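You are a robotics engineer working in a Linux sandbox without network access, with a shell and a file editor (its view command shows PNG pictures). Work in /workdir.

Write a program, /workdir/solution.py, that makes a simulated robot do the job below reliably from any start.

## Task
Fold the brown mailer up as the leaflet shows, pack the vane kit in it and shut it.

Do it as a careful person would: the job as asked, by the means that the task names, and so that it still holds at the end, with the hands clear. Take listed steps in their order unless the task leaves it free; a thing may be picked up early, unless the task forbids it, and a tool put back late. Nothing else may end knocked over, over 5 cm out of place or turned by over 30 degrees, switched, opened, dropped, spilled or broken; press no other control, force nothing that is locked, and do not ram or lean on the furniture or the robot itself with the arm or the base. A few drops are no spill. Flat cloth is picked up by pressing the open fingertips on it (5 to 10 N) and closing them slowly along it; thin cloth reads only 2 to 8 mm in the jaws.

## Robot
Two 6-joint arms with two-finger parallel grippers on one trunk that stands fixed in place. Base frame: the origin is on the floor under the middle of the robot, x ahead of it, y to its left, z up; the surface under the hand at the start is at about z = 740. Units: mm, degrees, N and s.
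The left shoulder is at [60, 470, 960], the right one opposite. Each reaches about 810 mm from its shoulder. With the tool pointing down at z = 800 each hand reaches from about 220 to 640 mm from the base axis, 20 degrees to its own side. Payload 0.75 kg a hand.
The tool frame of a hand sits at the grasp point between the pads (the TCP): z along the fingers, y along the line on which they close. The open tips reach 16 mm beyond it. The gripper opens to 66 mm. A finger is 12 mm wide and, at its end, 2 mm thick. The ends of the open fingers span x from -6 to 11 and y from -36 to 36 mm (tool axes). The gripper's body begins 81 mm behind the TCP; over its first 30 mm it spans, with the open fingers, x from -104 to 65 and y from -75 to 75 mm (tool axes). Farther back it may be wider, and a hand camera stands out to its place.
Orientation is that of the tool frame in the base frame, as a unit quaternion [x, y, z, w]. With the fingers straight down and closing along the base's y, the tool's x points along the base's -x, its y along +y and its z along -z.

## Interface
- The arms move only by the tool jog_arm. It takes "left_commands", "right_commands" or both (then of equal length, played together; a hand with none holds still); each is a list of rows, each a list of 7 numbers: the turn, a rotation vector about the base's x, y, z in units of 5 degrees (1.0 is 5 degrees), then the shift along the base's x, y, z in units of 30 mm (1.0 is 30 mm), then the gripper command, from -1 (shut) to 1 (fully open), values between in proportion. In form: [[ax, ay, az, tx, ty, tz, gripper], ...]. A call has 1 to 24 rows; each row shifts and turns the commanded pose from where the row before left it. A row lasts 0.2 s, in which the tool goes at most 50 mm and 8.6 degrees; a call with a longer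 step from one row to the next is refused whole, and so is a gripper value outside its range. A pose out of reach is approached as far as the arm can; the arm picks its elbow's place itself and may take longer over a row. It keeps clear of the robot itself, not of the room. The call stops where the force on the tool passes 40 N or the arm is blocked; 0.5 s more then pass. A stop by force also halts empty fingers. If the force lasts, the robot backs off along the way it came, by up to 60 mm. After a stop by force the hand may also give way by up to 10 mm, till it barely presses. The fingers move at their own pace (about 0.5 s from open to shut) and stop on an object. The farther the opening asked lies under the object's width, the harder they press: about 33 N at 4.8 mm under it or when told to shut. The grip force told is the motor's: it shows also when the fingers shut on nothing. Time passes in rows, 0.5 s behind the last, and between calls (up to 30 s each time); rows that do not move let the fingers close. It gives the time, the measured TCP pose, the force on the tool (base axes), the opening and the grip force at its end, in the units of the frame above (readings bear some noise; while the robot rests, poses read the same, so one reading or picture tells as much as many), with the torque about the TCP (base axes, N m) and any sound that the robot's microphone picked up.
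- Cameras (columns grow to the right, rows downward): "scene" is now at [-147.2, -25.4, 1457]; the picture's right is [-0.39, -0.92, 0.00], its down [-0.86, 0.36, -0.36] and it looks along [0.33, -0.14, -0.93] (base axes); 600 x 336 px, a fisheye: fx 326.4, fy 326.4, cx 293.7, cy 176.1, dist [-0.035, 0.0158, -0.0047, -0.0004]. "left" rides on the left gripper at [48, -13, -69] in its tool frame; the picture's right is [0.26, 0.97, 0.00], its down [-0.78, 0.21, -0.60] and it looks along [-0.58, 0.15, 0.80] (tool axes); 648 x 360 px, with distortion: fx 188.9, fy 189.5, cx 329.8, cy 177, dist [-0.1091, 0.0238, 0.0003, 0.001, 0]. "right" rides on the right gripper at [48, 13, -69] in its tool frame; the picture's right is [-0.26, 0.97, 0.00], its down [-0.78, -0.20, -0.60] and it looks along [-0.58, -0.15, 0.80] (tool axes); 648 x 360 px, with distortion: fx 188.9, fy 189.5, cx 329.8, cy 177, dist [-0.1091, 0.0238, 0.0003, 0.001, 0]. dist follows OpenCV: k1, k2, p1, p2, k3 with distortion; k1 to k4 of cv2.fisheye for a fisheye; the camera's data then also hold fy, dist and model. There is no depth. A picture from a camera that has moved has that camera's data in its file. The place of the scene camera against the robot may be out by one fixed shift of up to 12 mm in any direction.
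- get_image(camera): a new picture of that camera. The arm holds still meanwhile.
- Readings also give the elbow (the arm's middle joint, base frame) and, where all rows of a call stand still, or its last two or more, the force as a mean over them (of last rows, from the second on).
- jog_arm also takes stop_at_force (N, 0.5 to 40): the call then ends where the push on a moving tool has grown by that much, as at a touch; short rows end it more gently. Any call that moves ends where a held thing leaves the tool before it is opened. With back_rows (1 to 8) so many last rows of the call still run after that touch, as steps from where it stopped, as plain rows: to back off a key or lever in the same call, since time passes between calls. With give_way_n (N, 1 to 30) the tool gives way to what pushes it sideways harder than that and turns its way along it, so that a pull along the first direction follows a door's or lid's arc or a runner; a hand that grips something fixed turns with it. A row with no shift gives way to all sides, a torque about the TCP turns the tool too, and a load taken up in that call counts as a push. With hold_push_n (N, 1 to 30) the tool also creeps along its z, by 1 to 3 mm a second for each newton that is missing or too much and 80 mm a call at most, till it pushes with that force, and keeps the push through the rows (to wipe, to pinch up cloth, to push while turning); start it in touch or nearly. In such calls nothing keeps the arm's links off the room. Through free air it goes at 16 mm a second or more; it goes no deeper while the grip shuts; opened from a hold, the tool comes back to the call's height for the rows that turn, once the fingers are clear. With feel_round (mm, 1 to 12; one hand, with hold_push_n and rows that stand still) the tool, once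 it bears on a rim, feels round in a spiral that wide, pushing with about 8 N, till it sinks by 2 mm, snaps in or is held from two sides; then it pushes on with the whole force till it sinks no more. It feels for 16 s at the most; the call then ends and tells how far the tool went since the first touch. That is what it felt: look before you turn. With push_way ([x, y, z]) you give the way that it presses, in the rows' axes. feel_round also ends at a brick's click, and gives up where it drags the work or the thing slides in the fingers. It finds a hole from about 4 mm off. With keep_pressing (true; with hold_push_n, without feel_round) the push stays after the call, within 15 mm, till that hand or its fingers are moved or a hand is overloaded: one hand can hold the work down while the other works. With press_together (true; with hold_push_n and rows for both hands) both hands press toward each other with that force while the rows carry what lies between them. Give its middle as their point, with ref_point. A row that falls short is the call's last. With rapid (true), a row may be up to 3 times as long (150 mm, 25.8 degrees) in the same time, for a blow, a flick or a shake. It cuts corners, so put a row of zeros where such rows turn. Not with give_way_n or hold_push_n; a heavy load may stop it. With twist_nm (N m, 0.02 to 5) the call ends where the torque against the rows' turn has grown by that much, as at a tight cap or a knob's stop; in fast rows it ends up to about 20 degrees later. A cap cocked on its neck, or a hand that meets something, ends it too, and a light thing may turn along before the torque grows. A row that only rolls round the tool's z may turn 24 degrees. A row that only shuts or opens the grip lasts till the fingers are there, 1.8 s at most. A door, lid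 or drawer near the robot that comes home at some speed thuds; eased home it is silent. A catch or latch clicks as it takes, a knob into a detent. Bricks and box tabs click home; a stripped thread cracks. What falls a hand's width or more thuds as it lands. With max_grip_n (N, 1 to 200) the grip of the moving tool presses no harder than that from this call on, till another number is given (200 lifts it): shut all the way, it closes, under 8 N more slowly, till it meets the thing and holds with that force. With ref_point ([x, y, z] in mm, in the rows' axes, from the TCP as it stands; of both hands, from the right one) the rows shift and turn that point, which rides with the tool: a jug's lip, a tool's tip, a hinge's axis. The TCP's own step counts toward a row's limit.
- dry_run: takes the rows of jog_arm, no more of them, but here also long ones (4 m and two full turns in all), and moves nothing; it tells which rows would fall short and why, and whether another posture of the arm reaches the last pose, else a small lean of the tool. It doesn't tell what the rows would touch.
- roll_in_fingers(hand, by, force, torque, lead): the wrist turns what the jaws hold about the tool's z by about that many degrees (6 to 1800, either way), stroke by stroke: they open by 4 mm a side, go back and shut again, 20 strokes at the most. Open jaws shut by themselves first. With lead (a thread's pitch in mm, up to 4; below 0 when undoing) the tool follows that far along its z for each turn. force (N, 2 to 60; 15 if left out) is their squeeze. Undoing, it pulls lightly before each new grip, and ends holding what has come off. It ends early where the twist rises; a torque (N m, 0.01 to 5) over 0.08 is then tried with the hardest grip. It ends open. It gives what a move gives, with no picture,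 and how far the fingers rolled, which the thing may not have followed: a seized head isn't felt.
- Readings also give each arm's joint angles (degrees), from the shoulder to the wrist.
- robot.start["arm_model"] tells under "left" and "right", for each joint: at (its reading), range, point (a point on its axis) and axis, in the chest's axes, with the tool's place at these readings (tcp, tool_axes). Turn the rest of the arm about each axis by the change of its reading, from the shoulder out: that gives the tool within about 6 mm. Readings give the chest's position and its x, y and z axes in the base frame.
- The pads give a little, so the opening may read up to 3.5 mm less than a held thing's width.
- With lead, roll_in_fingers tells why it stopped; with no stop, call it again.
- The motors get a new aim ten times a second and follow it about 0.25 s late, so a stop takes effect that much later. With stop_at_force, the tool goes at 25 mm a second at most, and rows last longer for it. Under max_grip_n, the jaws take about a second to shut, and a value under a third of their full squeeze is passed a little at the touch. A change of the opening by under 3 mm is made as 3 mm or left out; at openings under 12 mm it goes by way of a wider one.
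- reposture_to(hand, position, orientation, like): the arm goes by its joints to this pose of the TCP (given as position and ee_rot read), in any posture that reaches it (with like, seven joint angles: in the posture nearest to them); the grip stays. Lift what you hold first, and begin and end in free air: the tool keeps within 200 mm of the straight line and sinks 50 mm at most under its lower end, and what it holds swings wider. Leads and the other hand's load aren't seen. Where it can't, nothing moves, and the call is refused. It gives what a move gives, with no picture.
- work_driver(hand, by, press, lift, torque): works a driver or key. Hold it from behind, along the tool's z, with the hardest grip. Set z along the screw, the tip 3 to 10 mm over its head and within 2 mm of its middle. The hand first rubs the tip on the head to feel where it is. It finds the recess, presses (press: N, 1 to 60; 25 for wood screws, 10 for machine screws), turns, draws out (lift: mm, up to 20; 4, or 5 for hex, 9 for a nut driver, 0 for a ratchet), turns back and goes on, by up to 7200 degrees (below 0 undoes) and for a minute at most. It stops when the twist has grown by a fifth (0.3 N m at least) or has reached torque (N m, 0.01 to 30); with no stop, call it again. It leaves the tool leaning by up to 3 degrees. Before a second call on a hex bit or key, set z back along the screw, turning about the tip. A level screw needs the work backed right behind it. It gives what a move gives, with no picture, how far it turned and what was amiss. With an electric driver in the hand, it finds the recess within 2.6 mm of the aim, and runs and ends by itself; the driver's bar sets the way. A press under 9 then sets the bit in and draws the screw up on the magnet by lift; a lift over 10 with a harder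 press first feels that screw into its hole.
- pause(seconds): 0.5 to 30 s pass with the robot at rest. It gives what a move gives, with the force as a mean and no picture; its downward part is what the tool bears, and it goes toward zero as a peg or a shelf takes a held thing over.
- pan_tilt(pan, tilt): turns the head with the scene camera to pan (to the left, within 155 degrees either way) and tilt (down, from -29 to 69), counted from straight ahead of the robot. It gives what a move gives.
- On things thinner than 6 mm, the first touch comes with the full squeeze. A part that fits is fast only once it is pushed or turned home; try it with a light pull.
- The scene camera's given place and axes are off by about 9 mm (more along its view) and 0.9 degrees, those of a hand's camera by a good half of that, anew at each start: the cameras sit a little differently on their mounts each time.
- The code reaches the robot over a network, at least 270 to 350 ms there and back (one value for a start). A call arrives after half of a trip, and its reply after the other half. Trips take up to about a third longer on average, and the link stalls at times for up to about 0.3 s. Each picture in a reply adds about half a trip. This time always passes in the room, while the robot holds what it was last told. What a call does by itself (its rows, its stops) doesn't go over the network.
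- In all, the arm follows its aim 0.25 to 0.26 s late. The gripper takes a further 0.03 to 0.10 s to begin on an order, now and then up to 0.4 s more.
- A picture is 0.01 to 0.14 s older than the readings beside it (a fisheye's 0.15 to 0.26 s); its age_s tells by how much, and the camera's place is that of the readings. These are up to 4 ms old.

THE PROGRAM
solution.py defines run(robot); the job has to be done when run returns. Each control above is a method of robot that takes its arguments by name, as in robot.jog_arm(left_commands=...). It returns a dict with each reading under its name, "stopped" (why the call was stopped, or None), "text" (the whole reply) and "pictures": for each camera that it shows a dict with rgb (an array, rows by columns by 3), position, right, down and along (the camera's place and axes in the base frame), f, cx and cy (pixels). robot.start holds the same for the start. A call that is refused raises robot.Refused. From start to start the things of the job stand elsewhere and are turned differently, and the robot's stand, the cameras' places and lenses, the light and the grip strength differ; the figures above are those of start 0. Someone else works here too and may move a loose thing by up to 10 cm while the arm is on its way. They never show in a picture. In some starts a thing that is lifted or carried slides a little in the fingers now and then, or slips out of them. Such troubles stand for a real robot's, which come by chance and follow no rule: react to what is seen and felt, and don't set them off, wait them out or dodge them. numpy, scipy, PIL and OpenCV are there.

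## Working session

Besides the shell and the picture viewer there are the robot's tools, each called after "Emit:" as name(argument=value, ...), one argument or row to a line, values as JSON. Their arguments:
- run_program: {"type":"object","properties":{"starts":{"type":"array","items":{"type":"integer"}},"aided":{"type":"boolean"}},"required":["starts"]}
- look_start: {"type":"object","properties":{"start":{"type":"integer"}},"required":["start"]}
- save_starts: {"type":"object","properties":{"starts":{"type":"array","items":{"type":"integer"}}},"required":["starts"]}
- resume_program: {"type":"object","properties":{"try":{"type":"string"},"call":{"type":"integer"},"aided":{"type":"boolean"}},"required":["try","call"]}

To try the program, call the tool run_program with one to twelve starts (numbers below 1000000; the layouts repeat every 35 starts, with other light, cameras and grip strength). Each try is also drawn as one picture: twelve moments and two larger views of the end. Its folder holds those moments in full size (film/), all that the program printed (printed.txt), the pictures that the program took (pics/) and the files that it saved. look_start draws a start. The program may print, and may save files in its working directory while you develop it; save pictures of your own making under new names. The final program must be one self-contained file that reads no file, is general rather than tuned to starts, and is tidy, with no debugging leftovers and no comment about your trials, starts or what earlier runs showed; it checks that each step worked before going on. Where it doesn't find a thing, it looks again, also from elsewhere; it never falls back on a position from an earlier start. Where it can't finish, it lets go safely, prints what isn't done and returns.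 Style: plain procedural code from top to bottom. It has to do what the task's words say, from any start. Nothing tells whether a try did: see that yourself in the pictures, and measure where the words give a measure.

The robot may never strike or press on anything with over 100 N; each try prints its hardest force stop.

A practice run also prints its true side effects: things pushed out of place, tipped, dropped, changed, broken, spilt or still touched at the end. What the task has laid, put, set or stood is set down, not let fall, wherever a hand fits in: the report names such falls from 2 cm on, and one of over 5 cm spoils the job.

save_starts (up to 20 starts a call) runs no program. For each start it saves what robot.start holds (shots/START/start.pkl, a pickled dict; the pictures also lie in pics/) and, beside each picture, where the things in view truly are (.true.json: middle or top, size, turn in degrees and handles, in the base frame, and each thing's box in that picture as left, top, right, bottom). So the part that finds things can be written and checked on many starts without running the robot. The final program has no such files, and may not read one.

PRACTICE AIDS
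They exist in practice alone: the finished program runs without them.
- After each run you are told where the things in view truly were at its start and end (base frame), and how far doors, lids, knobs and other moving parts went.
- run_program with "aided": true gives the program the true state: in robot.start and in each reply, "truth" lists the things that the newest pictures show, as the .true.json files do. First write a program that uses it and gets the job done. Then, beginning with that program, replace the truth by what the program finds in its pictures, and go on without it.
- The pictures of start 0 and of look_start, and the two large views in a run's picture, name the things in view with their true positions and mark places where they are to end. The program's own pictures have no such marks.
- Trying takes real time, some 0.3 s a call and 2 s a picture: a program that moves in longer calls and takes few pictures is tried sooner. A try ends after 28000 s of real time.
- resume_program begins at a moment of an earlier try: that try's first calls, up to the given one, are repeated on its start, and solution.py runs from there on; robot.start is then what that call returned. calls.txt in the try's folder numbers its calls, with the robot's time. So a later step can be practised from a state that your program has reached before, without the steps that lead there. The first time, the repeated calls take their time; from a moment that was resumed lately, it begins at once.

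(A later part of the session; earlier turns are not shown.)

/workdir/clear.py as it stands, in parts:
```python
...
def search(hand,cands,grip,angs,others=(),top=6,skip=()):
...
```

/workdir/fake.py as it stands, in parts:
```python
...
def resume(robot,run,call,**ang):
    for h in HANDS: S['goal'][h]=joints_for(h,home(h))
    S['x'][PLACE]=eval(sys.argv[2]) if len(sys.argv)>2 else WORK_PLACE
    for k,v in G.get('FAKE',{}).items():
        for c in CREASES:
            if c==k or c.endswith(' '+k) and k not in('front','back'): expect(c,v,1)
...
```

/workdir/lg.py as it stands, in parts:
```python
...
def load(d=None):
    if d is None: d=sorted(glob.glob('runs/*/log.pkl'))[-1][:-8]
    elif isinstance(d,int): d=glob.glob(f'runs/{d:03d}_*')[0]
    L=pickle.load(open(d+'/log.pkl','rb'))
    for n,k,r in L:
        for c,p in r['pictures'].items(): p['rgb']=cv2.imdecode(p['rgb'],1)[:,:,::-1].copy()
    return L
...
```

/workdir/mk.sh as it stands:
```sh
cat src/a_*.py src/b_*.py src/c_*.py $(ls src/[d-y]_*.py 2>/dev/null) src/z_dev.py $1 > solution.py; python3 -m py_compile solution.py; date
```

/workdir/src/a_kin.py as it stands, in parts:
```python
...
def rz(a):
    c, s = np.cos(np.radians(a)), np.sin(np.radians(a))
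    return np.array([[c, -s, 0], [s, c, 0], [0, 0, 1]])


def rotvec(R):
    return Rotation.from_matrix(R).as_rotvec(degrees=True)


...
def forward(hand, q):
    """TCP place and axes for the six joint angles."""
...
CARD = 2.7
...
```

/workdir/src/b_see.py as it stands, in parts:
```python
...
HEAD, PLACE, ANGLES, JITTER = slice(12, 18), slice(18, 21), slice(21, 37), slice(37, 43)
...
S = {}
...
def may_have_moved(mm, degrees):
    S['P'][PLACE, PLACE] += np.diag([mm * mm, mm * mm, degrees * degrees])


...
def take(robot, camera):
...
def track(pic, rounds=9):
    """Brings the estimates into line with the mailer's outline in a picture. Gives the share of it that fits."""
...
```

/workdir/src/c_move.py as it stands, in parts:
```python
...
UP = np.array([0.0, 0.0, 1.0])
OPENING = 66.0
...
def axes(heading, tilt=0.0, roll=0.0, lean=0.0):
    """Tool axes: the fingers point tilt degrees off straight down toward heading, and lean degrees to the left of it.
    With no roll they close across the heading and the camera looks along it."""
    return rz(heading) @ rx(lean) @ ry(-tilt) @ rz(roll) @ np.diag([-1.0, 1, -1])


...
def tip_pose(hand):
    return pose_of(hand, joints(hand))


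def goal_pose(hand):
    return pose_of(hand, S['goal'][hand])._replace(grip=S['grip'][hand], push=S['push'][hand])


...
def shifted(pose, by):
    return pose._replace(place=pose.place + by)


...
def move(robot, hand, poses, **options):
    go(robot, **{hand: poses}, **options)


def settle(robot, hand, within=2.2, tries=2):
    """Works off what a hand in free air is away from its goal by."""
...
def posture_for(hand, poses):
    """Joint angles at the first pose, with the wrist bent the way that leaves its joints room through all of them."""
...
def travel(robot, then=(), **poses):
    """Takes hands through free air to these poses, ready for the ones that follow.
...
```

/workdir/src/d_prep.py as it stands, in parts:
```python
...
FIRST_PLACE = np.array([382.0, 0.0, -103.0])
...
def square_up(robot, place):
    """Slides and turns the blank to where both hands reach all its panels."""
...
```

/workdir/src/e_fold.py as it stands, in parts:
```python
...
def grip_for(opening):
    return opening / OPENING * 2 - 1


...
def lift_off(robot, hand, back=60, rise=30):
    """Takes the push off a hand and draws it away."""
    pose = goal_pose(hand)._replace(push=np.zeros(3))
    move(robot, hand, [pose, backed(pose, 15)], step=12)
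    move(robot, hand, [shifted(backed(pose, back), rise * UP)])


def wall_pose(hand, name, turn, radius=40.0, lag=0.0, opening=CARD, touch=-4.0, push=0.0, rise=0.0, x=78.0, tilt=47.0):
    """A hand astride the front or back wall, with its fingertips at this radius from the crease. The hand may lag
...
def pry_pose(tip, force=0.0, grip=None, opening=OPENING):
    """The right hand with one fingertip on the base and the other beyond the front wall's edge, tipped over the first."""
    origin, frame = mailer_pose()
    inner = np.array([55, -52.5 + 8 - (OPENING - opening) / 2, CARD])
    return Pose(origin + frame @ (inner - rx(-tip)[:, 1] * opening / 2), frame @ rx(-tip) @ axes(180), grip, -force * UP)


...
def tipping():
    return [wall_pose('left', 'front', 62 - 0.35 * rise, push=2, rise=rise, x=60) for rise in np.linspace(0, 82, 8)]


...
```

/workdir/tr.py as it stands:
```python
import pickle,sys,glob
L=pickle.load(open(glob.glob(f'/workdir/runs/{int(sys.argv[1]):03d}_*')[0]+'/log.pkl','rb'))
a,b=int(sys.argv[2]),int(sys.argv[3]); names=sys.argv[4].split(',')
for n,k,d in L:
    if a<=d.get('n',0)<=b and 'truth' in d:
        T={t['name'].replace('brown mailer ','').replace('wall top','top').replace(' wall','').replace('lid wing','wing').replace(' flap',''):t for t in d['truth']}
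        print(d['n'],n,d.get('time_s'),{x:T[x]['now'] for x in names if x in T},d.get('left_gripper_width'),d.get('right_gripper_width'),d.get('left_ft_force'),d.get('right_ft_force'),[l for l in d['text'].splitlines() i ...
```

```bash
cd /workdir && head -12 runs/045_start9/printed.txt; python3 tr.py 45 120 129 "front,back,lid,tuck"; ls runs/045_start9/film
```

```text
[94] level -2.2 [740.9 743.7]  M376,1,-100,0 tip[ 54.9 -78.    2. ] lag[-0.1 -0.5  0.5] F[3.0, 4.0, 15.9]
[95] shut 59.8 6.5  M374,1,-100,0 tip[ 55.3 -77.7   2. ] lag[ 0.3 -0.2  0.6] F[3.3, 4.0, 13.6]
[96] shut 59.5 6.4  M374,1,-100,0 tip[ 55.2 -77.8   2.4] lag[ 0.2 -0.3  0.7] F[-0.2, -0.8, 11.4]
[97] up 52.8 0.0 front=0 back=-0 M374,1,-100,0 tip[ 54.8 -73.3  11.5] lag[-0.2  2.9  0.1] F[-2.1, -4.3, 21.2]
[106] level -2.6 [740.7 743.7]  M376,2,-100,0 tip[ 55.  -77.7   2.2] lag[-0.  -0.3  1. ] F[3.4, 5.1, 13.6]
[107] shut 57.0 7.8  M373,2,-100,0 tip[ 55.4 -80.    2.2] lag[ 0.4 -2.5  1. ] F[0.7, 4.4, 11.0]
[108] shut 57.0 7.8  M372,2,-100,0 tip[ 55.5 -79.9   2.4] lag[ 0.5 -2.4  0.8] F[-1.0, 0.7, 9.3]
[109] up 56.3 5.4 front=21 back=-0 M373,2,-100,0 tip[ 55.  -78.1  12.3] lag[-0.  -1.9  0.8] F[-3.5, -4.9, 21.0]
[112] round front=22 back=0 M375,1,-101,0 tip[-59.7 -87.9  15.3] lag[ 0.3  0.9 -0.2] F[1.5, -0.6, 2.2]
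[113] shut 15.4 front=21 back=0 M374,1,-101,0 tip[-59.1 -88.2  16. ] lag[0.9 3.  5. ] F[-0.4, 3.6, 8.7]
[116] off front=23 back=0 M376,1,-100,0 tip[ 54.9 -58.2  86.9] lag[-0.1  0.4 -2.6] F[-0.1, 0.8, -2.7]
[117] shut 2.4 front=59 back=0 M374,1,-100,0 tip[-57.8 -74.5  36.4] lag[ 2.2 -3.2 -0.3] F[-2.3, 0.9, 1.1]
120 jog_arm 224.1 {'front': 59.6, 'back': 0.2, 'lid': 0.1} 2.4 0.0 [-1.1, 1.5, 0.3] [-7.5, -8.1, 18.0] []
121 jog_arm 229.2 {'front': 39.6, 'back': 78.3, 'lid': 0.2} 2.4 0.0 [-7.7, 6.2, 5.2] [-2.5, -3.1, 16.8] []
122 pause 238.1 {'front': 38.5, 'back': 79.2, 'lid': 0.2} 2.4 0.0 [-4.6, 5.7, 6.2] [-3.7, -5.4, 17.8] []
123 jog_arm 240.6 {'front': 48.6, 'back': 43.9, 'lid': 0.2} 2.4 0.0 [4.7, -1.3, 1.1] [-5.1, -6.9, 20.4] []
124 jog_arm 242.3 {'front': 48.5, 'back': 43.5, 'lid': 0.4} 2.4 0.0 [2.7, -2.3, -0.1] [4.2, 3.4, -3.3] []
125 jog_arm 243.8 {'front': 48.3, 'back': 43.6, 'lid': 0.4} 2.4 0.0 [3.7, -2.2, -0.3] [3.2, 3.5, -3.2] []
126 jog_arm 245.7 {'front': 48.1, 'back': 43.6} 2.4 0.0 [2.5, -2.1, -0.7] [0.2, 0.1, -2.4] []
127 jog_arm 250.0 {'front': 47.7, 'back': 43.9, 'lid': 0.4} 2.4 66.1 [2.1, -2.0, -1.7] [2.5, 2.2, -0.6] []
128 jog_arm 252.7 {'front': 59.5, 'back': 3.6, 'lid': -3.9} 2.4 66.1 [0.9, -1.6, 4.4] [3.0, 1.8, 0.0] []
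129 jog_arm 254.7 {'front': 87.9, 'back': 15.5, 'lid': -1.8} 2.4 66.1 [-3.6, 1.4, 12.1] [3.0, 1.5, -0.3] []
00_129s.png
01_144s.png
02_147s.png
03_166s.png
04_176s.png
05_195s.png
06_207s.png
07_238s.png
08_253s.png
09_281s.png
10_291s.png
11_292s.png
```

View /workdir/runs/045_start9/film.png

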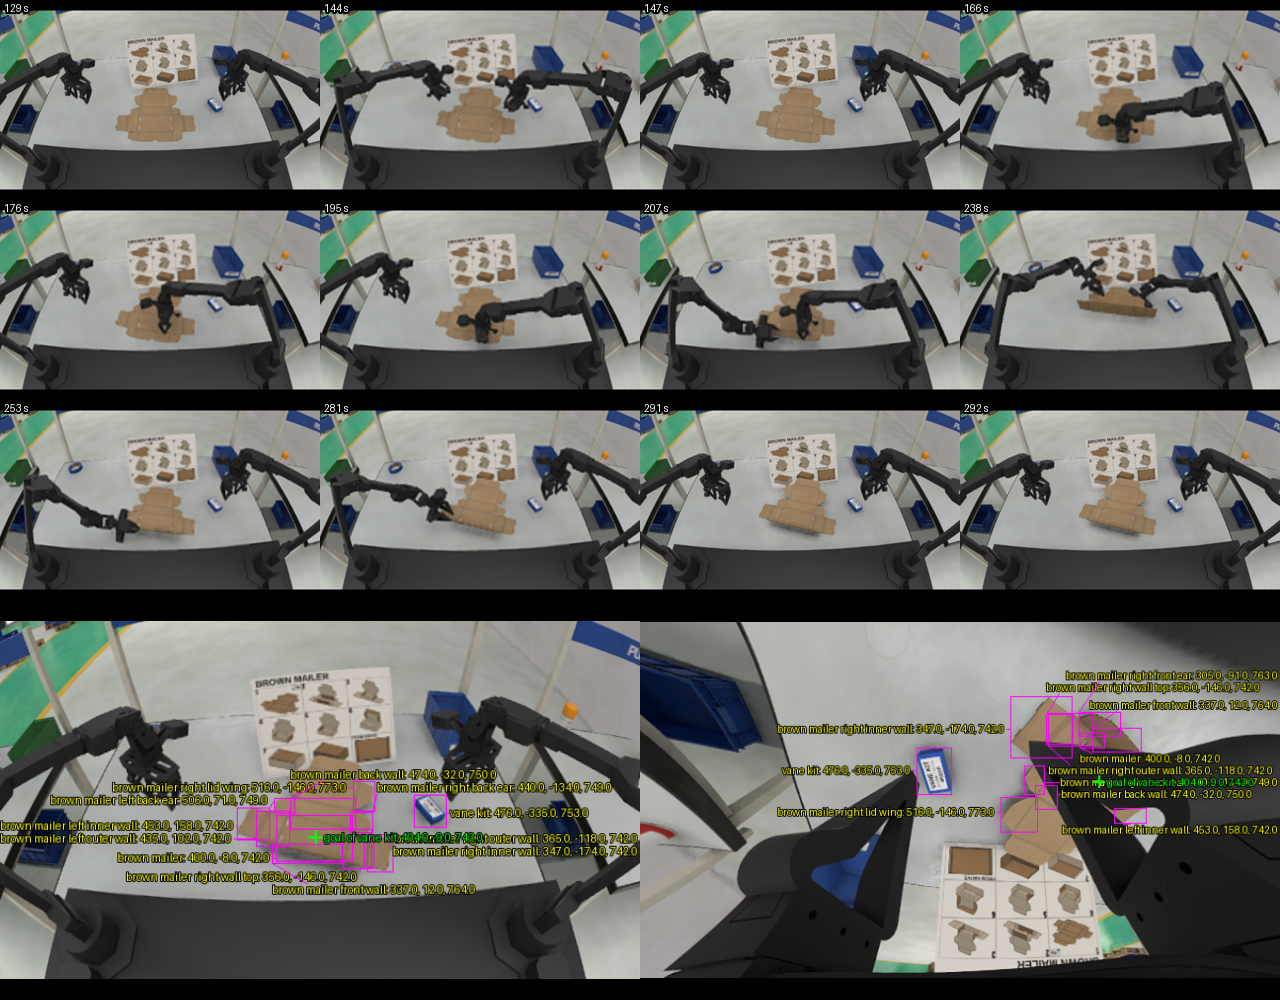

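```bash
cd /workdir && python3 - <<'E'
import cv2,numpy as np
ims=[cv2.imread(f'runs/045_start9/film/{n}.png') for n in ('03_166s','07_238s','08_253s','11_292s')]
print(ims[0].shape)
h,w=ims[0].shape[:2]
c=[cv2.resize(i[int(h*.25):int(h*.62),int(w*.36):int(w*.68)],None,fx=3,fy=3,interpolation=cv2.INTER_CUBIC) for i in ims]
cv2.imwrite('v/m.png',np.vstack([np.hstack(c[:2]),np.hstack(c[2:])]))
E
python3 tr.py 35 96 104 "front,back,lid,tuck"; python3 tr.py 41 96 106 "front,back,lid,tuck"
```

```text
(400, 640, 3)
96 jog_arm 178.9 {'front': 60.3, 'back': 0.1, 'lid': 0.1} 1.8 0.0 [1.1, 1.6, 2.7] [-7.9, -8.0, 19.7] []
97 jog_arm 182.9 {'front': 38.6, 'back': 74.0, 'lid': 0.3} 1.8 0.0 [-7.7, 8.8, 5.4] [-3.2, -3.9, 16.0] []
98 jog_arm 185.4 {'front': 48.9, 'back': 41.7, 'lid': 0.3} 1.8 0.0 [0.5, 4.9, 2.0] [-5.7, -6.7, 18.5] []
99 jog_arm 187.1 {'front': 48.5, 'back': 41.3, 'lid': 0.5} 1.8 0.0 [3.0, -1.2, -1.1] [5.1, 3.9, -3.5] []
100 jog_arm 188.6 {'front': 48.3, 'back': 41.3, 'lid': 0.6} 1.8 0.0 [3.1, -0.6, -1.1] [5.1, 3.2, -3.3] []
101 jog_arm 190.5 {'front': 48.1, 'back': 41.3} 1.8 0.0 [1.8, -0.4, -1.6] [0.5, 0.2, -1.3] []
102 jog_arm 193.4 {'front': 47.9, 'back': 41.3, 'lid': 0.8} 1.8 66.1 [2.8, -0.9, -1.6] [3.4, 1.1, -0.3] []
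103 jog_arm 196.1 {'front': 60.8, 'back': 27.8, 'lid': -0.1} 1.8 66.1 [1.3, -1.8, 3.5] [3.6, 1.0, -0.5] []
104 jog_arm 199.6 {'front': 120.8, 'back': 28.0, 'lid': -0.2} 1.8 66.1 [-4.6, 3.4, 8.9] [3.0, 1.8, -0.1] []
96 jog_arm 180.9 {'front': 23.4, 'back': 0.0, 'lid': 0.0} 11.5 0.0 [-1.8, 0.4, 6.0] [-7.7, -8.5, 17.9] []
97 jog_arm 184.9 {'front': 62.7, 'back': 48.6, 'lid': 0.4} 3.5 0.0 [-7.7, -1.4, 2.6] [-4.1, 0.0, 14.1] []
98 pause 193.8 {'front': 62.9, 'back': 49.3, 'lid': 0.4} 3.5 0.0 [-5.8, -3.0, 3.5] [-3.5, -1.0, 15.2] []
99 jog_arm 196.2 {'front': 54.0, 'back': 26.9, 'lid': 0.4} 4.2 0.0 [7.4, -8.1, -3.8] [-2.6, 0.6, 13.3] []
100 jog_arm 198.0 {'front': 60.6, 'back': 26.6, 'lid': 0.3} 2.4 0.0 [2.3, -3.2, -1.3] [4.7, 4.7, -2.0] []
101 jog_arm 199.6 {'front': 60.6, 'back': 26.7, 'lid': 0.3} 2.4 0.0 [2.4, -3.6, -0.9] [3.7, 3.0, -3.5] []
102 jog_arm 201.5 {'front': 60.6, 'back': 26.7} 2.4 0.0 [2.3, -3.1, -0.9] [0.7, -0.9, -2.0] []
103 jog_arm 204.4 {'front': 60.6, 'back': 26.9, 'lid': 0.3} 2.4 66.1 [1.8, -2.0, -1.1] [4.2, 2.4, -1.0] []
104 jog_arm 207.1 {'front': 53.7, 'back': 19.9, 'lid': -1.4} 3.1 66.1 [-2.9, 4.1, 18.8] [4.3, 1.2, -1.0] []
105 jog_arm 210.6 {'front': 119.2, 'back': 20.0, 'lid': -1.4} 2.4 66.1 [3.6, 0.4, 18.8] [3.4, 2.2, 0.6] []
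106 pause 215.5 {'front': 120.4, 'back': 20.0, 'lid': -1.4} 2.4 66.1 [3.6, -0.7, 18.3] [2.7, 1.8, 0.5] []
```

View /workdir/v/m.png

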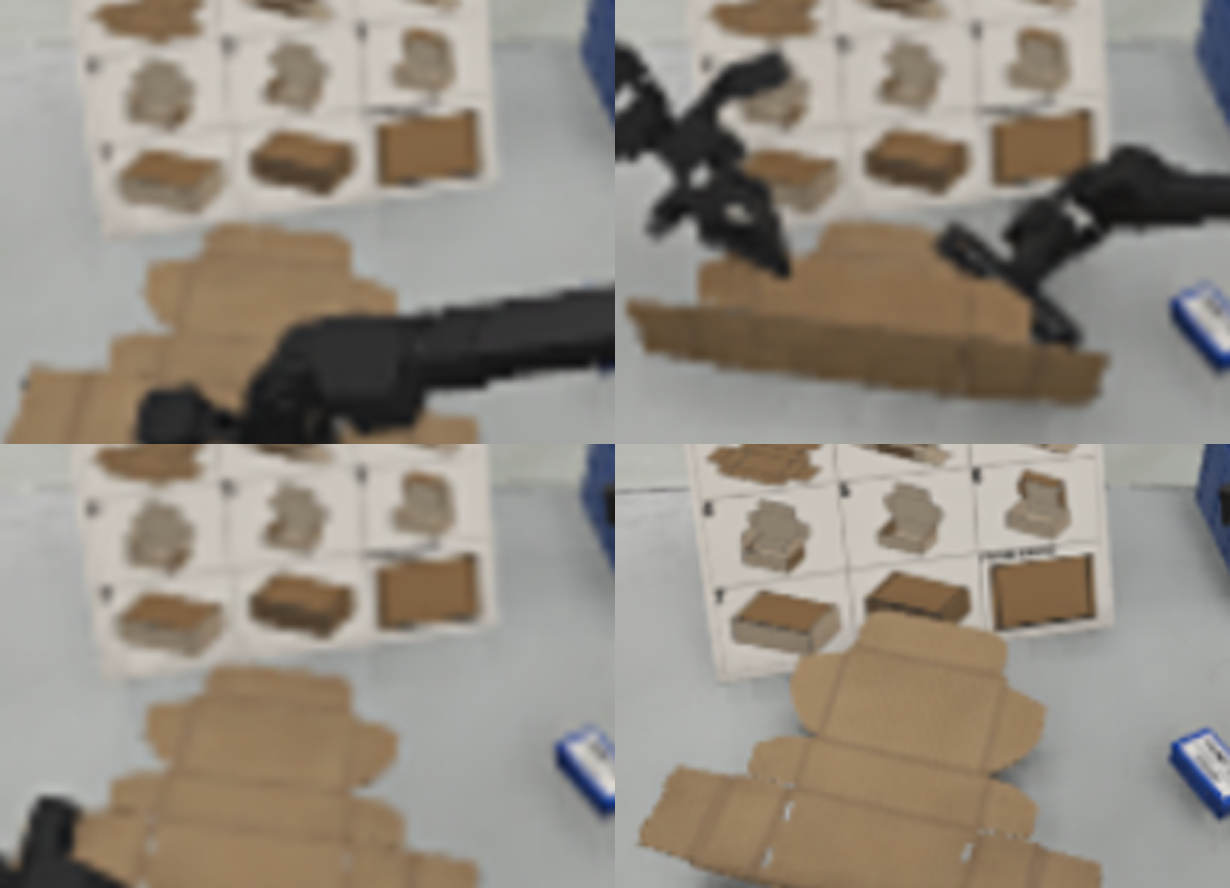

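```bash
cd /workdir && cat topall.py; python3 -c "
import cv2; print(cv2.imread('v/topall.png').shape)"; python3 - <<'E'
import json,glob
print(set(t['name'] for f in glob.glob('/workdir/shots/*/pics/*.true.json') for t in (lambda j: j if isinstance(j,list) else j.get('things',j))(json.load(open(f))) if 'mailer' not in t['name']))
E
```

```text
from clear import *
import glob
acc=[]
xs,ys=np.arange(800,100,-4.),np.arange(650,-650,-4.)
for s in range(35):
    st=pickle.load(open(f'/workdir/shots/{s}/start.pkl','rb')); pic=dict(st['pictures']['scene'],name='scene')
    uv=from_above(pic,TABLE,xs,ys).astype(np.float32)
    im=cv2.remap(pic['rgb'],uv[...,0],uv[...,1],cv2.INTER_LINEAR)
    for pl,c in (((360,-40,-30),(255,0,0)),):
        for k,(_,_,_,ol) in PANELS.items():
            P=np.array([rz(pl[2])[:2,:2]@p+pl[:2] for p in np.array(ol,float)])
            cv2.polylines(im,[np.c_[(650-P[:,1])/4,(800-P[:,0])/4].astype(np.int32)],True,c,1)
    cv2.putText(im,str(s),(2,14),0,0.5,(0,0,255),1)
    acc.append(im)
im=np.vstack([np.hstack(acc[i*5:i*5+5]) for i in range(7)])
cv2.imwrite('v/topall.png',im[...,::-1])
(1225, 1625, 3)
{'leaflet', 'vane kit'}
```

View /workdir/v/topall.png

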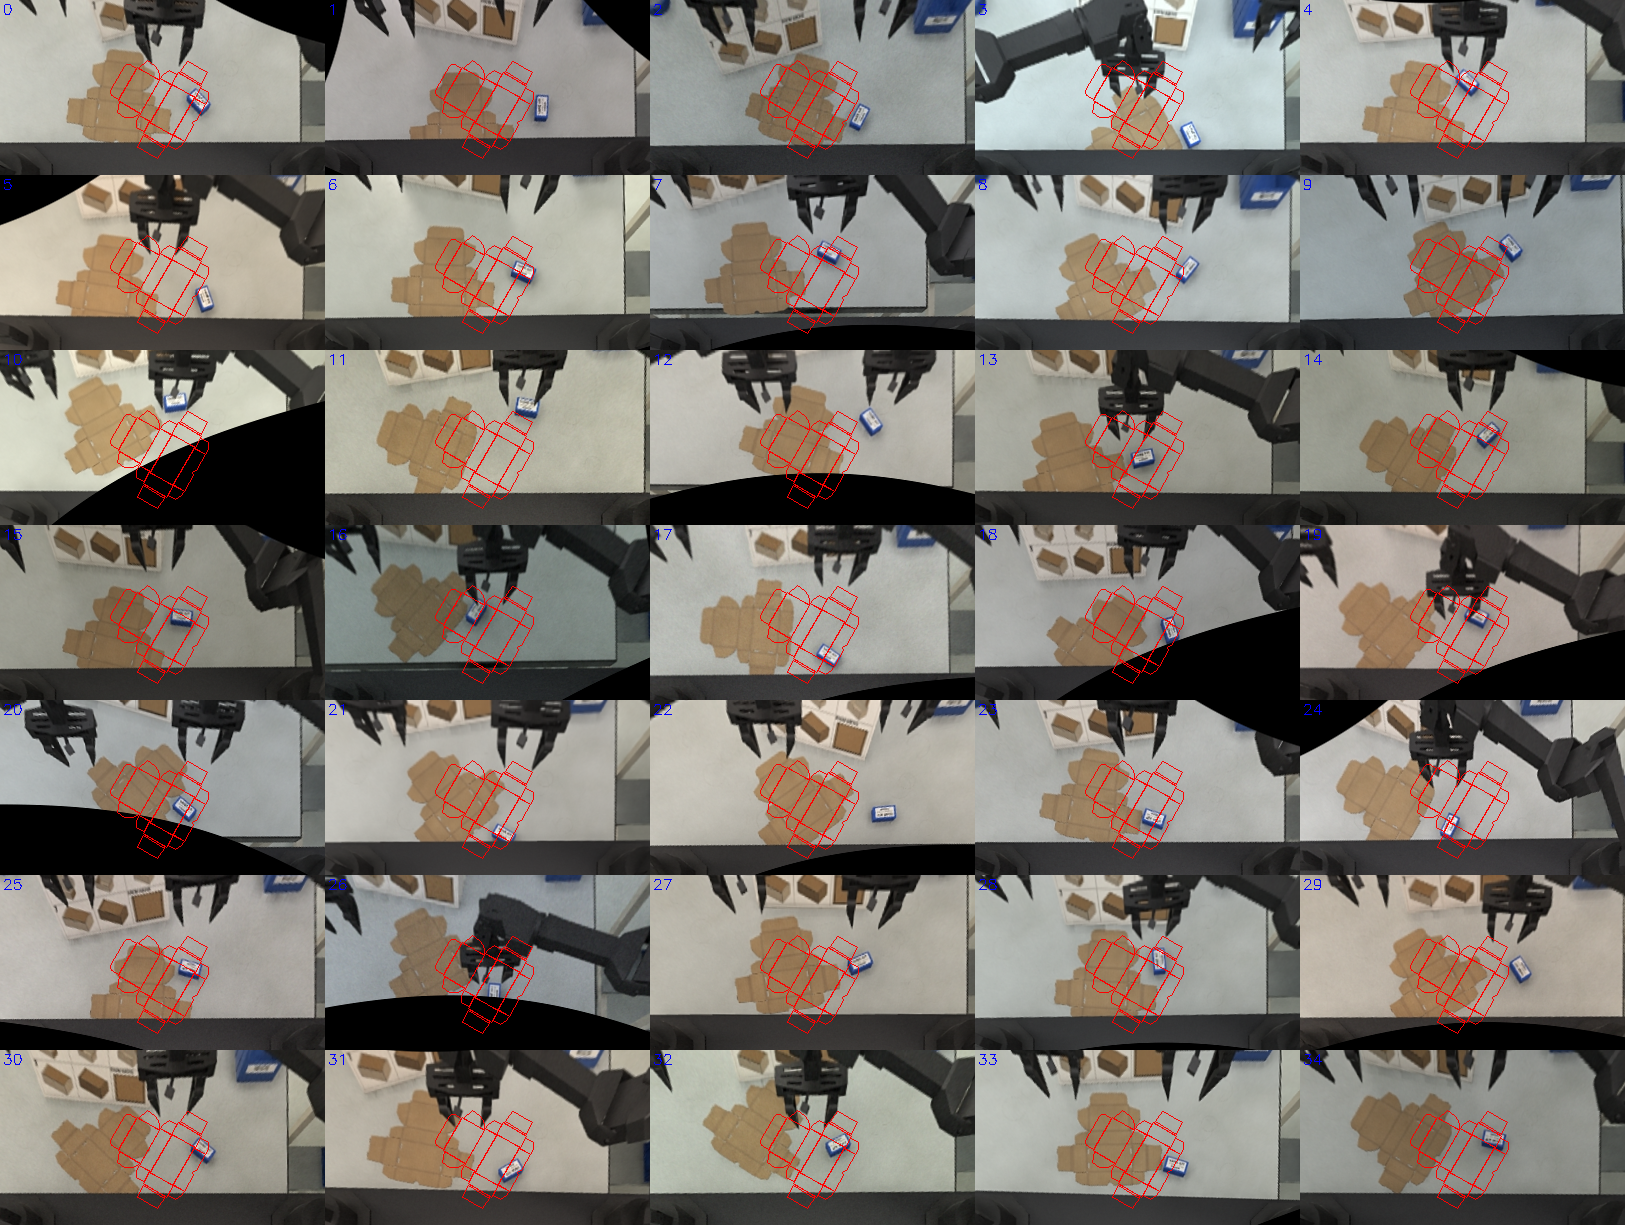

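```bash
cd /workdir && python3 - <<'E'
import json,glob
for s in range(35):
    L=M=None
    for f in glob.glob(f'/workdir/shots/{s}/pics/*.true.json'):
        j=json.load(open(f)); j=j if isinstance(j,list) else j.get('things',j)
        for t in j:
            if t['name']=='leaflet': L=t
            if t['name']=='brown mailer': M=t
    if L: print(s,{k:v for k,v in L.items() if k not in('name','box')}, M and (M['centre'][:2],M['yaw']))
E
```

```text
25 {'centre': [668.0, 204.0, 873.0], 'size': [420.0, 193.0, 265.0], 'yaw': -79.0, 'tilt': 0, 'foot_top_z': [740.0, 1005.0]} ([255.0, 95.0], -95.0)
```

```bash
cd /workdir && cat > e15.py <<'E'
import re
def probe(robot,tag,hand,fn,yaw,cy=0):
    S['x'][PLACE]=[400,cy,yaw]; p=fn(); q=posture_for(hand,[p]); a=S['aim'][hand]
    P,R=forward(hand,q); g=p.grip
    rows=[[*(rotvec(R@a[1].T)/5),*((P-a[0])/30),g]]+[[0,0,0,-1/5,0,0,g]]*22
    t=robot.dry_run(**{hand+'_commands':[list(map(float,r)) for r in rows]})['text']
    m=re.search(r'row (\d+): ([^;]*)',t)
    print(tag,yaw,cy,'min cx',(400-6*(int(m[1])-2),m[2][-25:]) if m else '<268')
def main(robot):
    resume(robot,"041_start9",77)
    for yaw in (-90,-110,-125,-140):
        for x in (55,25):
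            probe(robot,f'pry{x}','right',lambda: shifted(pry_pose(-7,grip=1.0),rz(yaw)@[x-55,0,5]),yaw)
    probe(robot,'pry0','right',lambda: pry_pose(-2,grip=1.0),-110)
    probe(robot,'pry0','right',lambda: pry_pose(-2,grip=1.0),-110,-80)
    S['x'][PLACE]=[400,0,-110]
    travel(robot, then=tipping(), left=shifted(wall_pose('left','front',22,lag=-40,opening=28,touch=13,x=60),[0,0,60]))
    for yaw in (-100,-110,-125):
        for w in (60,11): probe(robot,f'take{w}','left',lambda: wall_pose('left','front',22,lag=-40,opening=w,touch=13,x=60),yaw)
E
sh mk.sh e15.py
```

```text
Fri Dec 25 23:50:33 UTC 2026
```

Emit:
resume_program(
  try="033_start9",
  call=77,
)

```text
start 9: the program ran to its end; ended at 142 s after 18 calls; force stops 0; side effects: none; picture: runs/046_start9/film.png
truly, at the start (base frame, mm): brown mailer middle [349.0, 27.0, 741.0], turned -67.0 degrees; vane kit middle [481.0, -197.0, 753.0], turned -141.0 degrees; brown mailer inside top [352.0, 29.0, 743.0], turned -67.0 degrees; brown mailer right front ear middle [319.0, -102.0, 741.0], turned to -0.0 degrees (shut 90.0, open 0.0); brown mailer left outer wall middle [304.0, 133.0, 741.0], turned to -0.0 degrees (shut 90.0, open 0.0); brown mailer left wall top middle [292.0, 160.0, 741.0], turned to 0.0 degrees (shut 90.0, open 0.0); brown mailer left back ear middle [378.0, 156.0, 741.0], turned to 0.0 degrees (shut 90.0, open 0.0); brown mailer left inner wall middle [281.0, 187.0, 741.0], turned to 0.0 degrees (shut 90.0, open 0.0); brown mailer right wall top middle [405.0, -106.0, 741.0], turned to 0.0 degrees (shut 90.0, open 0.0); brown mailer right inner wall middle [416.0, -133.0, 741.0], turned to 0.0 degrees (shut 90.0, open 0.0); brown mailer right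 outer wall middle [393.0, -79.0, 741.0], turned to -0.0 degrees (shut 90.0, open 0.0); brown mailer left front ear middle [235.0, 96.0, 741.0], turned to -0.0 degrees (shut 90.0, open 0.0); brown mailer back wall middle [422.0, 58.0, 741.0], turned to -0.0 degrees (shut 90.0, open 0.0); brown mailer front wall middle [276.0, -4.0, 741.0], turned to 0.0 degrees (shut 90.0, open 0.0); brown mailer left lid wing middle [456.0, 177.0, 741.0], turned to 0.0 degrees (shut 90.0, open 0.0); brown mailer right back ear middle [462.0, -42.0, 741.0], turned to 0.0 degrees (shut 90.0, open 0.0)
truly, at the end (base frame, mm): brown mailer middle [372.0, 1.0, 742.0], turned -92.0 degrees; vane kit middle [476.0, -335.0, 753.0], turned -155.0 degrees; brown mailer inside top [376.0, 1.0, 743.0], turned -92.0 degrees; brown mailer left outer wall middle [375.0, 116.0, 742.0], turned to 0.0 degrees (shut 90.0, open 0.0); brown mailer left front ear middle [297.0, 110.0, 742.0], turned to 0.0 degrees (shut 90.0, open 0.0); brown mailer left wall top middle [376.0, 146.0, 742.0], turned to -0.1 degrees (shut 90.0, open 0.0); brown mailer left inner wall middle [376.0, 175.0, 742.0], turned to 0.1 degrees (shut 90.0, open 0.0); brown mailer front wall middle [293.0, 3.0, 742.0], turned to 0.1 degrees (shut 90.0, open 0.0); brown mailer left back ear middle [452.0, 106.0, 742.0], turned to 0.0 degrees (shut 90.0, open 0.0); brown mailer back wall middle [451.0, -1.0, 741.0], turned to 0.0 degrees (shut 90.0, open 0.0); brown mailer left lid wing middle [531.0, 93.0, 742.0], turned to 0.0 degrees (shut 90.0, open 0.0); brown mailer right front ear middle [291.0, -105.0, 742.0], turned to 0.0 degrees (shut 90.0, open 0.0); brown mailer lid middle [528.0, -3.0, 742.0], turned to 0.1 degrees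 (shut 90.0, open 0.0); brown mailer right outer wall middle [369.0, -114.0, 742.0], turned to 0.0 degrees (shut 90.0, open 0.0); brown mailer right back ear middle [447.0, -109.0, 742.0], turned to 0.0 degrees (shut 90.0, open 0.0); brown mailer right wall top middle [368.0, -144.0, 742.0], turned to -0.1 degrees (shut 90.0, open 0.0)
truly, parts that move: brown mailer right front ear turns from 90 (shut) to 0 (open) degrees: -0 at the start, -0 to -0 on the way, 0 at the end; brown mailer left outer wall turns from 90 (shut) to 0 (open) degrees: -0 at the start, -0 to -0 on the way, 0 at the end; brown mailer left wall top turns from 90 (shut) to 0 (open) degrees: 0 at the start, -0.1 to 0 on the way, -0.1 at the end; brown mailer left back ear turns from 90 (shut) to 0 (open) degrees: 0 at the start, 0 to 0 on the way, 0 at the end; brown mailer left inner wall turns from 90 (shut) to 0 (open) degrees: 0 at the start, 0 to 0.1 on the way, 0.1 at the end; brown mailer right wall top turns from 90 (shut) to 0 (open) degrees: 0 at the start, -0.1 to 0 on the way, -0.1 at the end; brown mailer right inner wall turns from 90 (shut) to 0 (open) degrees: 0 at the start, 0 to 0.1 on the way, 0.1 at the end; brown mailer right outer wall turns from 90 (shut) to 0 (open) degrees: -0 at the start, -0 to -0 on the way, 0 at the end
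pry55 -90 0 min cx (346, "uld meet the robot's body")
pry25 -90 0 min cx (346, "uld meet the robot's body")
pry55 -110 0 min cx (358, "uld meet the robot's body")
pry25 -110 0 min cx (352, "uld meet the robot's body")
pry55 -125 0 min cx (358, "uld meet the robot's body")
pry25 -125 0 min cx (340, "uld meet the robot's body")
pry55 -140 0 min cx (340, "uld meet the robot's body")
pry25 -140 0 min cx (322, "uld meet the robot's body")
pry0 -110 0 min cx (352, "uld meet the robot's body")
pry0 -110 -80 min cx (352, "uld meet the robot's body")
take60 -100 0 min cx (328, "uld meet the robot's body")
take11 -100 0 min cx (352, "uld meet the robot's body")
take60 -110 0 min cx (298, "uld meet the robot's body")
take11 -110 0 min cx (322, "uld meet the robot's body")
take60 -125 0 min cx <268
take11 -125 0 min cx <268
```

```bash
cd /workdir && sed -i 's/^FIRST_PLACE = .*/FIRST_PLACE = np.array([352.0, 0.0, -145.0])\nSECOND_PLACE = np.array([327.0, -10.0, -113.0])/' src/d_prep.py && cat > e15.py <<'E'
def trial(robot,grip,P,deeper,top=15):
    travel(robot, then=[pry_pose(0), pry_pose(30)], right=shifted(pry_pose(0, grip=1.0), 50 * UP))
    may_have_moved(3, 1)
    track(take(robot, 'right'))
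    move(robot, 'right', [shifted(pry_pose(-6), 15 * UP)])
    settle(robot, 'right')
    lowest = []
    for tip, rise in ((-6, 4.3), (2, 0)):
        touch = shifted(pry_pose(tip), rise * UP)
        move(robot, 'right', [shifted(touch, 3 * UP), touch, touch._replace(push=-5 * UP)], step=5)
        now = tip_pose('right')
        lowest.append(now.place[2] - abs(now.axes[2, 1]) * OPENING / 2)
    level = -2.1 - deeper - np.degrees((lowest[1] - lowest[0] - CARD) / OPENING)
    move(robot, 'right', [pry_pose(level, 5), pry_pose(level, P)], step=3)
    out=f"g{grip} P{P} d{deeper} lv{level:.1f} F{S['reply']['right_ft_force'][2]}"
    def w(): return f" |{S['reply']['right_gripper_width']} {S['reply']['right_gripper_force']} {robot.truth.get('front',{}).get('now')}"
    move(robot, 'right', [pry_pose(level, P, grip_for(53))], rest=6, max_grip_n=grip); out+=w()
    move(robot, 'right', [pry_pose(tip, P, opening=60) for tip in np.linspace(level + .5, 5, 4)], step=6); out+=w()
    move(robot, 'right', [pry_pose(tip, P-2, opening=60) for tip in np.linspace(8, top, 3)], step=6); out+=w()
    print(out)
    move(robot, 'right', [pry_pose(3, 5, opening=60)], step=10)
    move(robot, 'right', [pry_pose(3, 0, 1.0, 64)], rest=2, max_grip_n=200); lift_off(robot,'right',30,10)
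def main(robot):
    resume(robot,"044_start9",88)
    square_up(robot,FIRST_PLACE)
    for a in ((8,15,0),(13,22,0),(13,22,.5),(13,22,-.5),(18,28,0),(13,16,0),(8,15,0.5),(13,22,0),(8,22,0),(18,22,0)):
        try: trial(robot,*a)
        except Trouble as e: print(a,e); move(robot, 'right', [goal_pose('right')._replace(grip=1.0)], rest=2, max_grip_n=200); lift_off(robot,'right',30,10)
E
sh mk.sh e15.py
```

```text
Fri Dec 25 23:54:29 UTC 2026
```

Emit:
resume_program(
  try="044_start9",
  call=88,
  aided=true,
)

```text
start 9: the program ran to its end; ended at 436 s after 143 calls; force stops 3, the hardest at 42 N; side effects: none; picture: runs/047_start9/film.png
truly, at the start (base frame, mm): brown mailer middle [349.0, 27.0, 741.0], turned -67.0 degrees; vane kit middle [481.0, -197.0, 753.0], turned -141.0 degrees; brown mailer inside top [352.0, 29.0, 743.0], turned -67.0 degrees; brown mailer right front ear middle [319.0, -102.0, 741.0], turned to -0.0 degrees (shut 90.0, open 0.0); brown mailer left outer wall middle [304.0, 133.0, 741.0], turned to -0.0 degrees (shut 90.0, open 0.0); brown mailer left wall top middle [292.0, 160.0, 741.0], turned to 0.0 degrees (shut 90.0, open 0.0); brown mailer left back ear middle [378.0, 156.0, 741.0], turned to 0.0 degrees (shut 90.0, open 0.0); brown mailer left inner wall middle [281.0, 187.0, 741.0], turned to 0.0 degrees (shut 90.0, open 0.0); brown mailer right wall top middle [405.0, -106.0, 741.0], turned to 0.0 degrees (shut 90.0, open 0.0); brown mailer right inner wall middle [416.0, -133.0, 741.0], turned to 0.0 degrees (shut 90.0, open 0.0); brown mailer right outer wall middle [393.0, -79.0, 741.0], turned to -0.0 degrees (shut 90.0, open 0.0); brown mailer left front ear middle [235.0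, 96.0, 741.0], turned to -0.0 degrees (shut 90.0, open 0.0); brown mailer back wall middle [422.0, 58.0, 741.0], turned to -0.0 degrees (shut 90.0, open 0.0); brown mailer front wall middle [276.0, -4.0, 741.0], turned to 0.0 degrees (shut 90.0, open 0.0); brown mailer left lid wing middle [456.0, 177.0, 741.0], turned to 0.0 degrees (shut 90.0, open 0.0); brown mailer right back ear middle [462.0, -42.0, 741.0], turned to 0.0 degrees (shut 90.0, open 0.0)
truly, at the end (base frame, mm): brown mailer middle [356.0, -4.0, 742.0], turned -142.0 degrees; vane kit middle [476.0, -335.0, 753.0], turned -155.0 degrees; brown mailer front wall middle [308.0, 57.0, 748.0], turned to 13.8 degrees (shut 90.0, open 0.0); brown mailer right front ear middle [224.0, -10.0, 748.0], turned to 0.1 degrees (shut 90.0, open 0.0); brown mailer right outer wall middle [266.0, -75.0, 742.0], turned to 0.1 degrees (shut 90.0, open 0.0); brown mailer right wall top middle [243.0, -94.0, 742.0], turned to -0.1 degrees (shut 90.0, open 0.0); brown mailer right inner wall middle [220.0, -112.0, 742.0], turned to 0.1 degrees (shut 90.0, open 0.0); brown mailer left front ear middle [393.0, 124.0, 747.0], turned to 0.0 degrees (shut 90.0, open 0.0); brown mailer back wall middle [405.0, -66.0, 742.0], turned to 0.0 degrees (shut 90.0, open 0.0); brown mailer right back ear middle [320.0, -131.0, 742.0], turned to 0.2 degrees (shut 90.0, open 0.0); brown mailer left outer wall middle [446.0, 68.0, 742.0], turned to 0.4 degrees (shut 90.0, open 0.0); brown mailer left wall top middle [469.0, 86.0, 742.0], turned to -0.2 degrees (shut 90.0, open 0.0); brown mailer left back ear middle [489.0, 3.0, 742.0], turned to 0.0 degrees (shut 90.0, open 0.0); brown mailer left inner wall middle [492.0, 105.0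, 742.0], turned to 0.1 degrees (shut 90.0, open 0.0); brown mailer right lid wing middle [379.0, -187.0, 742.0], turned to 0.2 degrees (shut 90.0, open 0.0); brown mailer lid middle [453.0, -126.0, 742.0], turned to -0.0 degrees (shut 90.0, open 0.0)
truly, parts that move: brown mailer right front ear turns from 90 (shut) to 0 (open) degrees: -0 at the start, -0 to 0.1 on the way, 0.1 at the end; brown mailer left outer wall turns from 90 (shut) to 0 (open) degrees: -0 at the start, -0.1 to 0.5 on the way, 0.4 at the end; brown mailer left wall top turns from 90 (shut) to 0 (open) degrees: 0 at the start, -0.2 to 0 on the way, -0.2 at the end; brown mailer left back ear turns from 90 (shut) to 0 (open) degrees: 0 at the start, 0 to 0.1 on the way, 0 at the end; brown mailer left inner wall turns from 90 (shut) to 0 (open) degrees: 0 at the start, 0 to 0.3 on the way, 0.1 at the end; brown mailer right wall top turns from 90 (shut) to 0 (open) degrees: 0 at the start, -0.1 to 0 on the way, -0.1 at the end; brown mailer right inner wall turns from 90 (shut) to 0 (open) degrees: 0 at the start, 0 to 0.1 on the way, 0.1 at the end; brown mailer right outer wall turns from 90 (shut) to 0 (open) degrees: -0 at the start, -0 to 0.4 on the way, 0.1 at the end
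[89] off [-24.1  -0.1 -44.9]  M376,0,-100,0
[97] off [ 3.1  5.1 -9.4]  M348,-6,-135,0
[105] off [-0.4  2.7 -1.2]  M352,-3,-143,0
g8 P15 d0 lv-2.0 F28.4 |61.2 6.1 0.1 |60.9 9.7 8.8 |60.2 7.0 19.5
(13, 22, 0) stopped in row 1 (right hand): the force on the tool passed its limit at 40 N (the readings are from after the stop); the commanded pose is now the measured one
g13 P22 d0.5 lv-2.8 F36.5 |57.0 12.8 3.2 |56.0 8.3 11.5 |55.6 7.4 22.4
(13, 22, -0.5) stopped in row 1 (right hand): the force on the tool passed its limit at 42 N (the readings are from after the stop); the commanded pose is now the measured one
(18, 28, 0) stopped in row 8 (right hand): the force on the tool passed its limit at 42 N (the readings are from after the stop); the commanded pose is now the measured one
g13 P16 d0 lv-2.2 F24.1 |60.9 12.1 7.5 |60.5 11.3 16.1 |55.3 3.8 20.7
g8 P15 d0.5 lv-2.8 F24.1 |58.8 7.7 7.3 |58.1 4.7 15.8 |57.0 7.0 27.3
g13 P22 d0 lv-2.3 F36.0 |59.8 12.9 9.4 |59.5 11.4 18.2 |55.3 5.5 28.1
g8 P22 d0 lv-2.3 F35.2 |63.3 6.2 11.4 |59.8 9.3 19.9 |58.8 6.0 31.9
g18 P22 d0 lv-2.2 F35.7 |58.4 19.2 12.7 |56.0 10.5 22.1 |54.9 8.1 33.2
```

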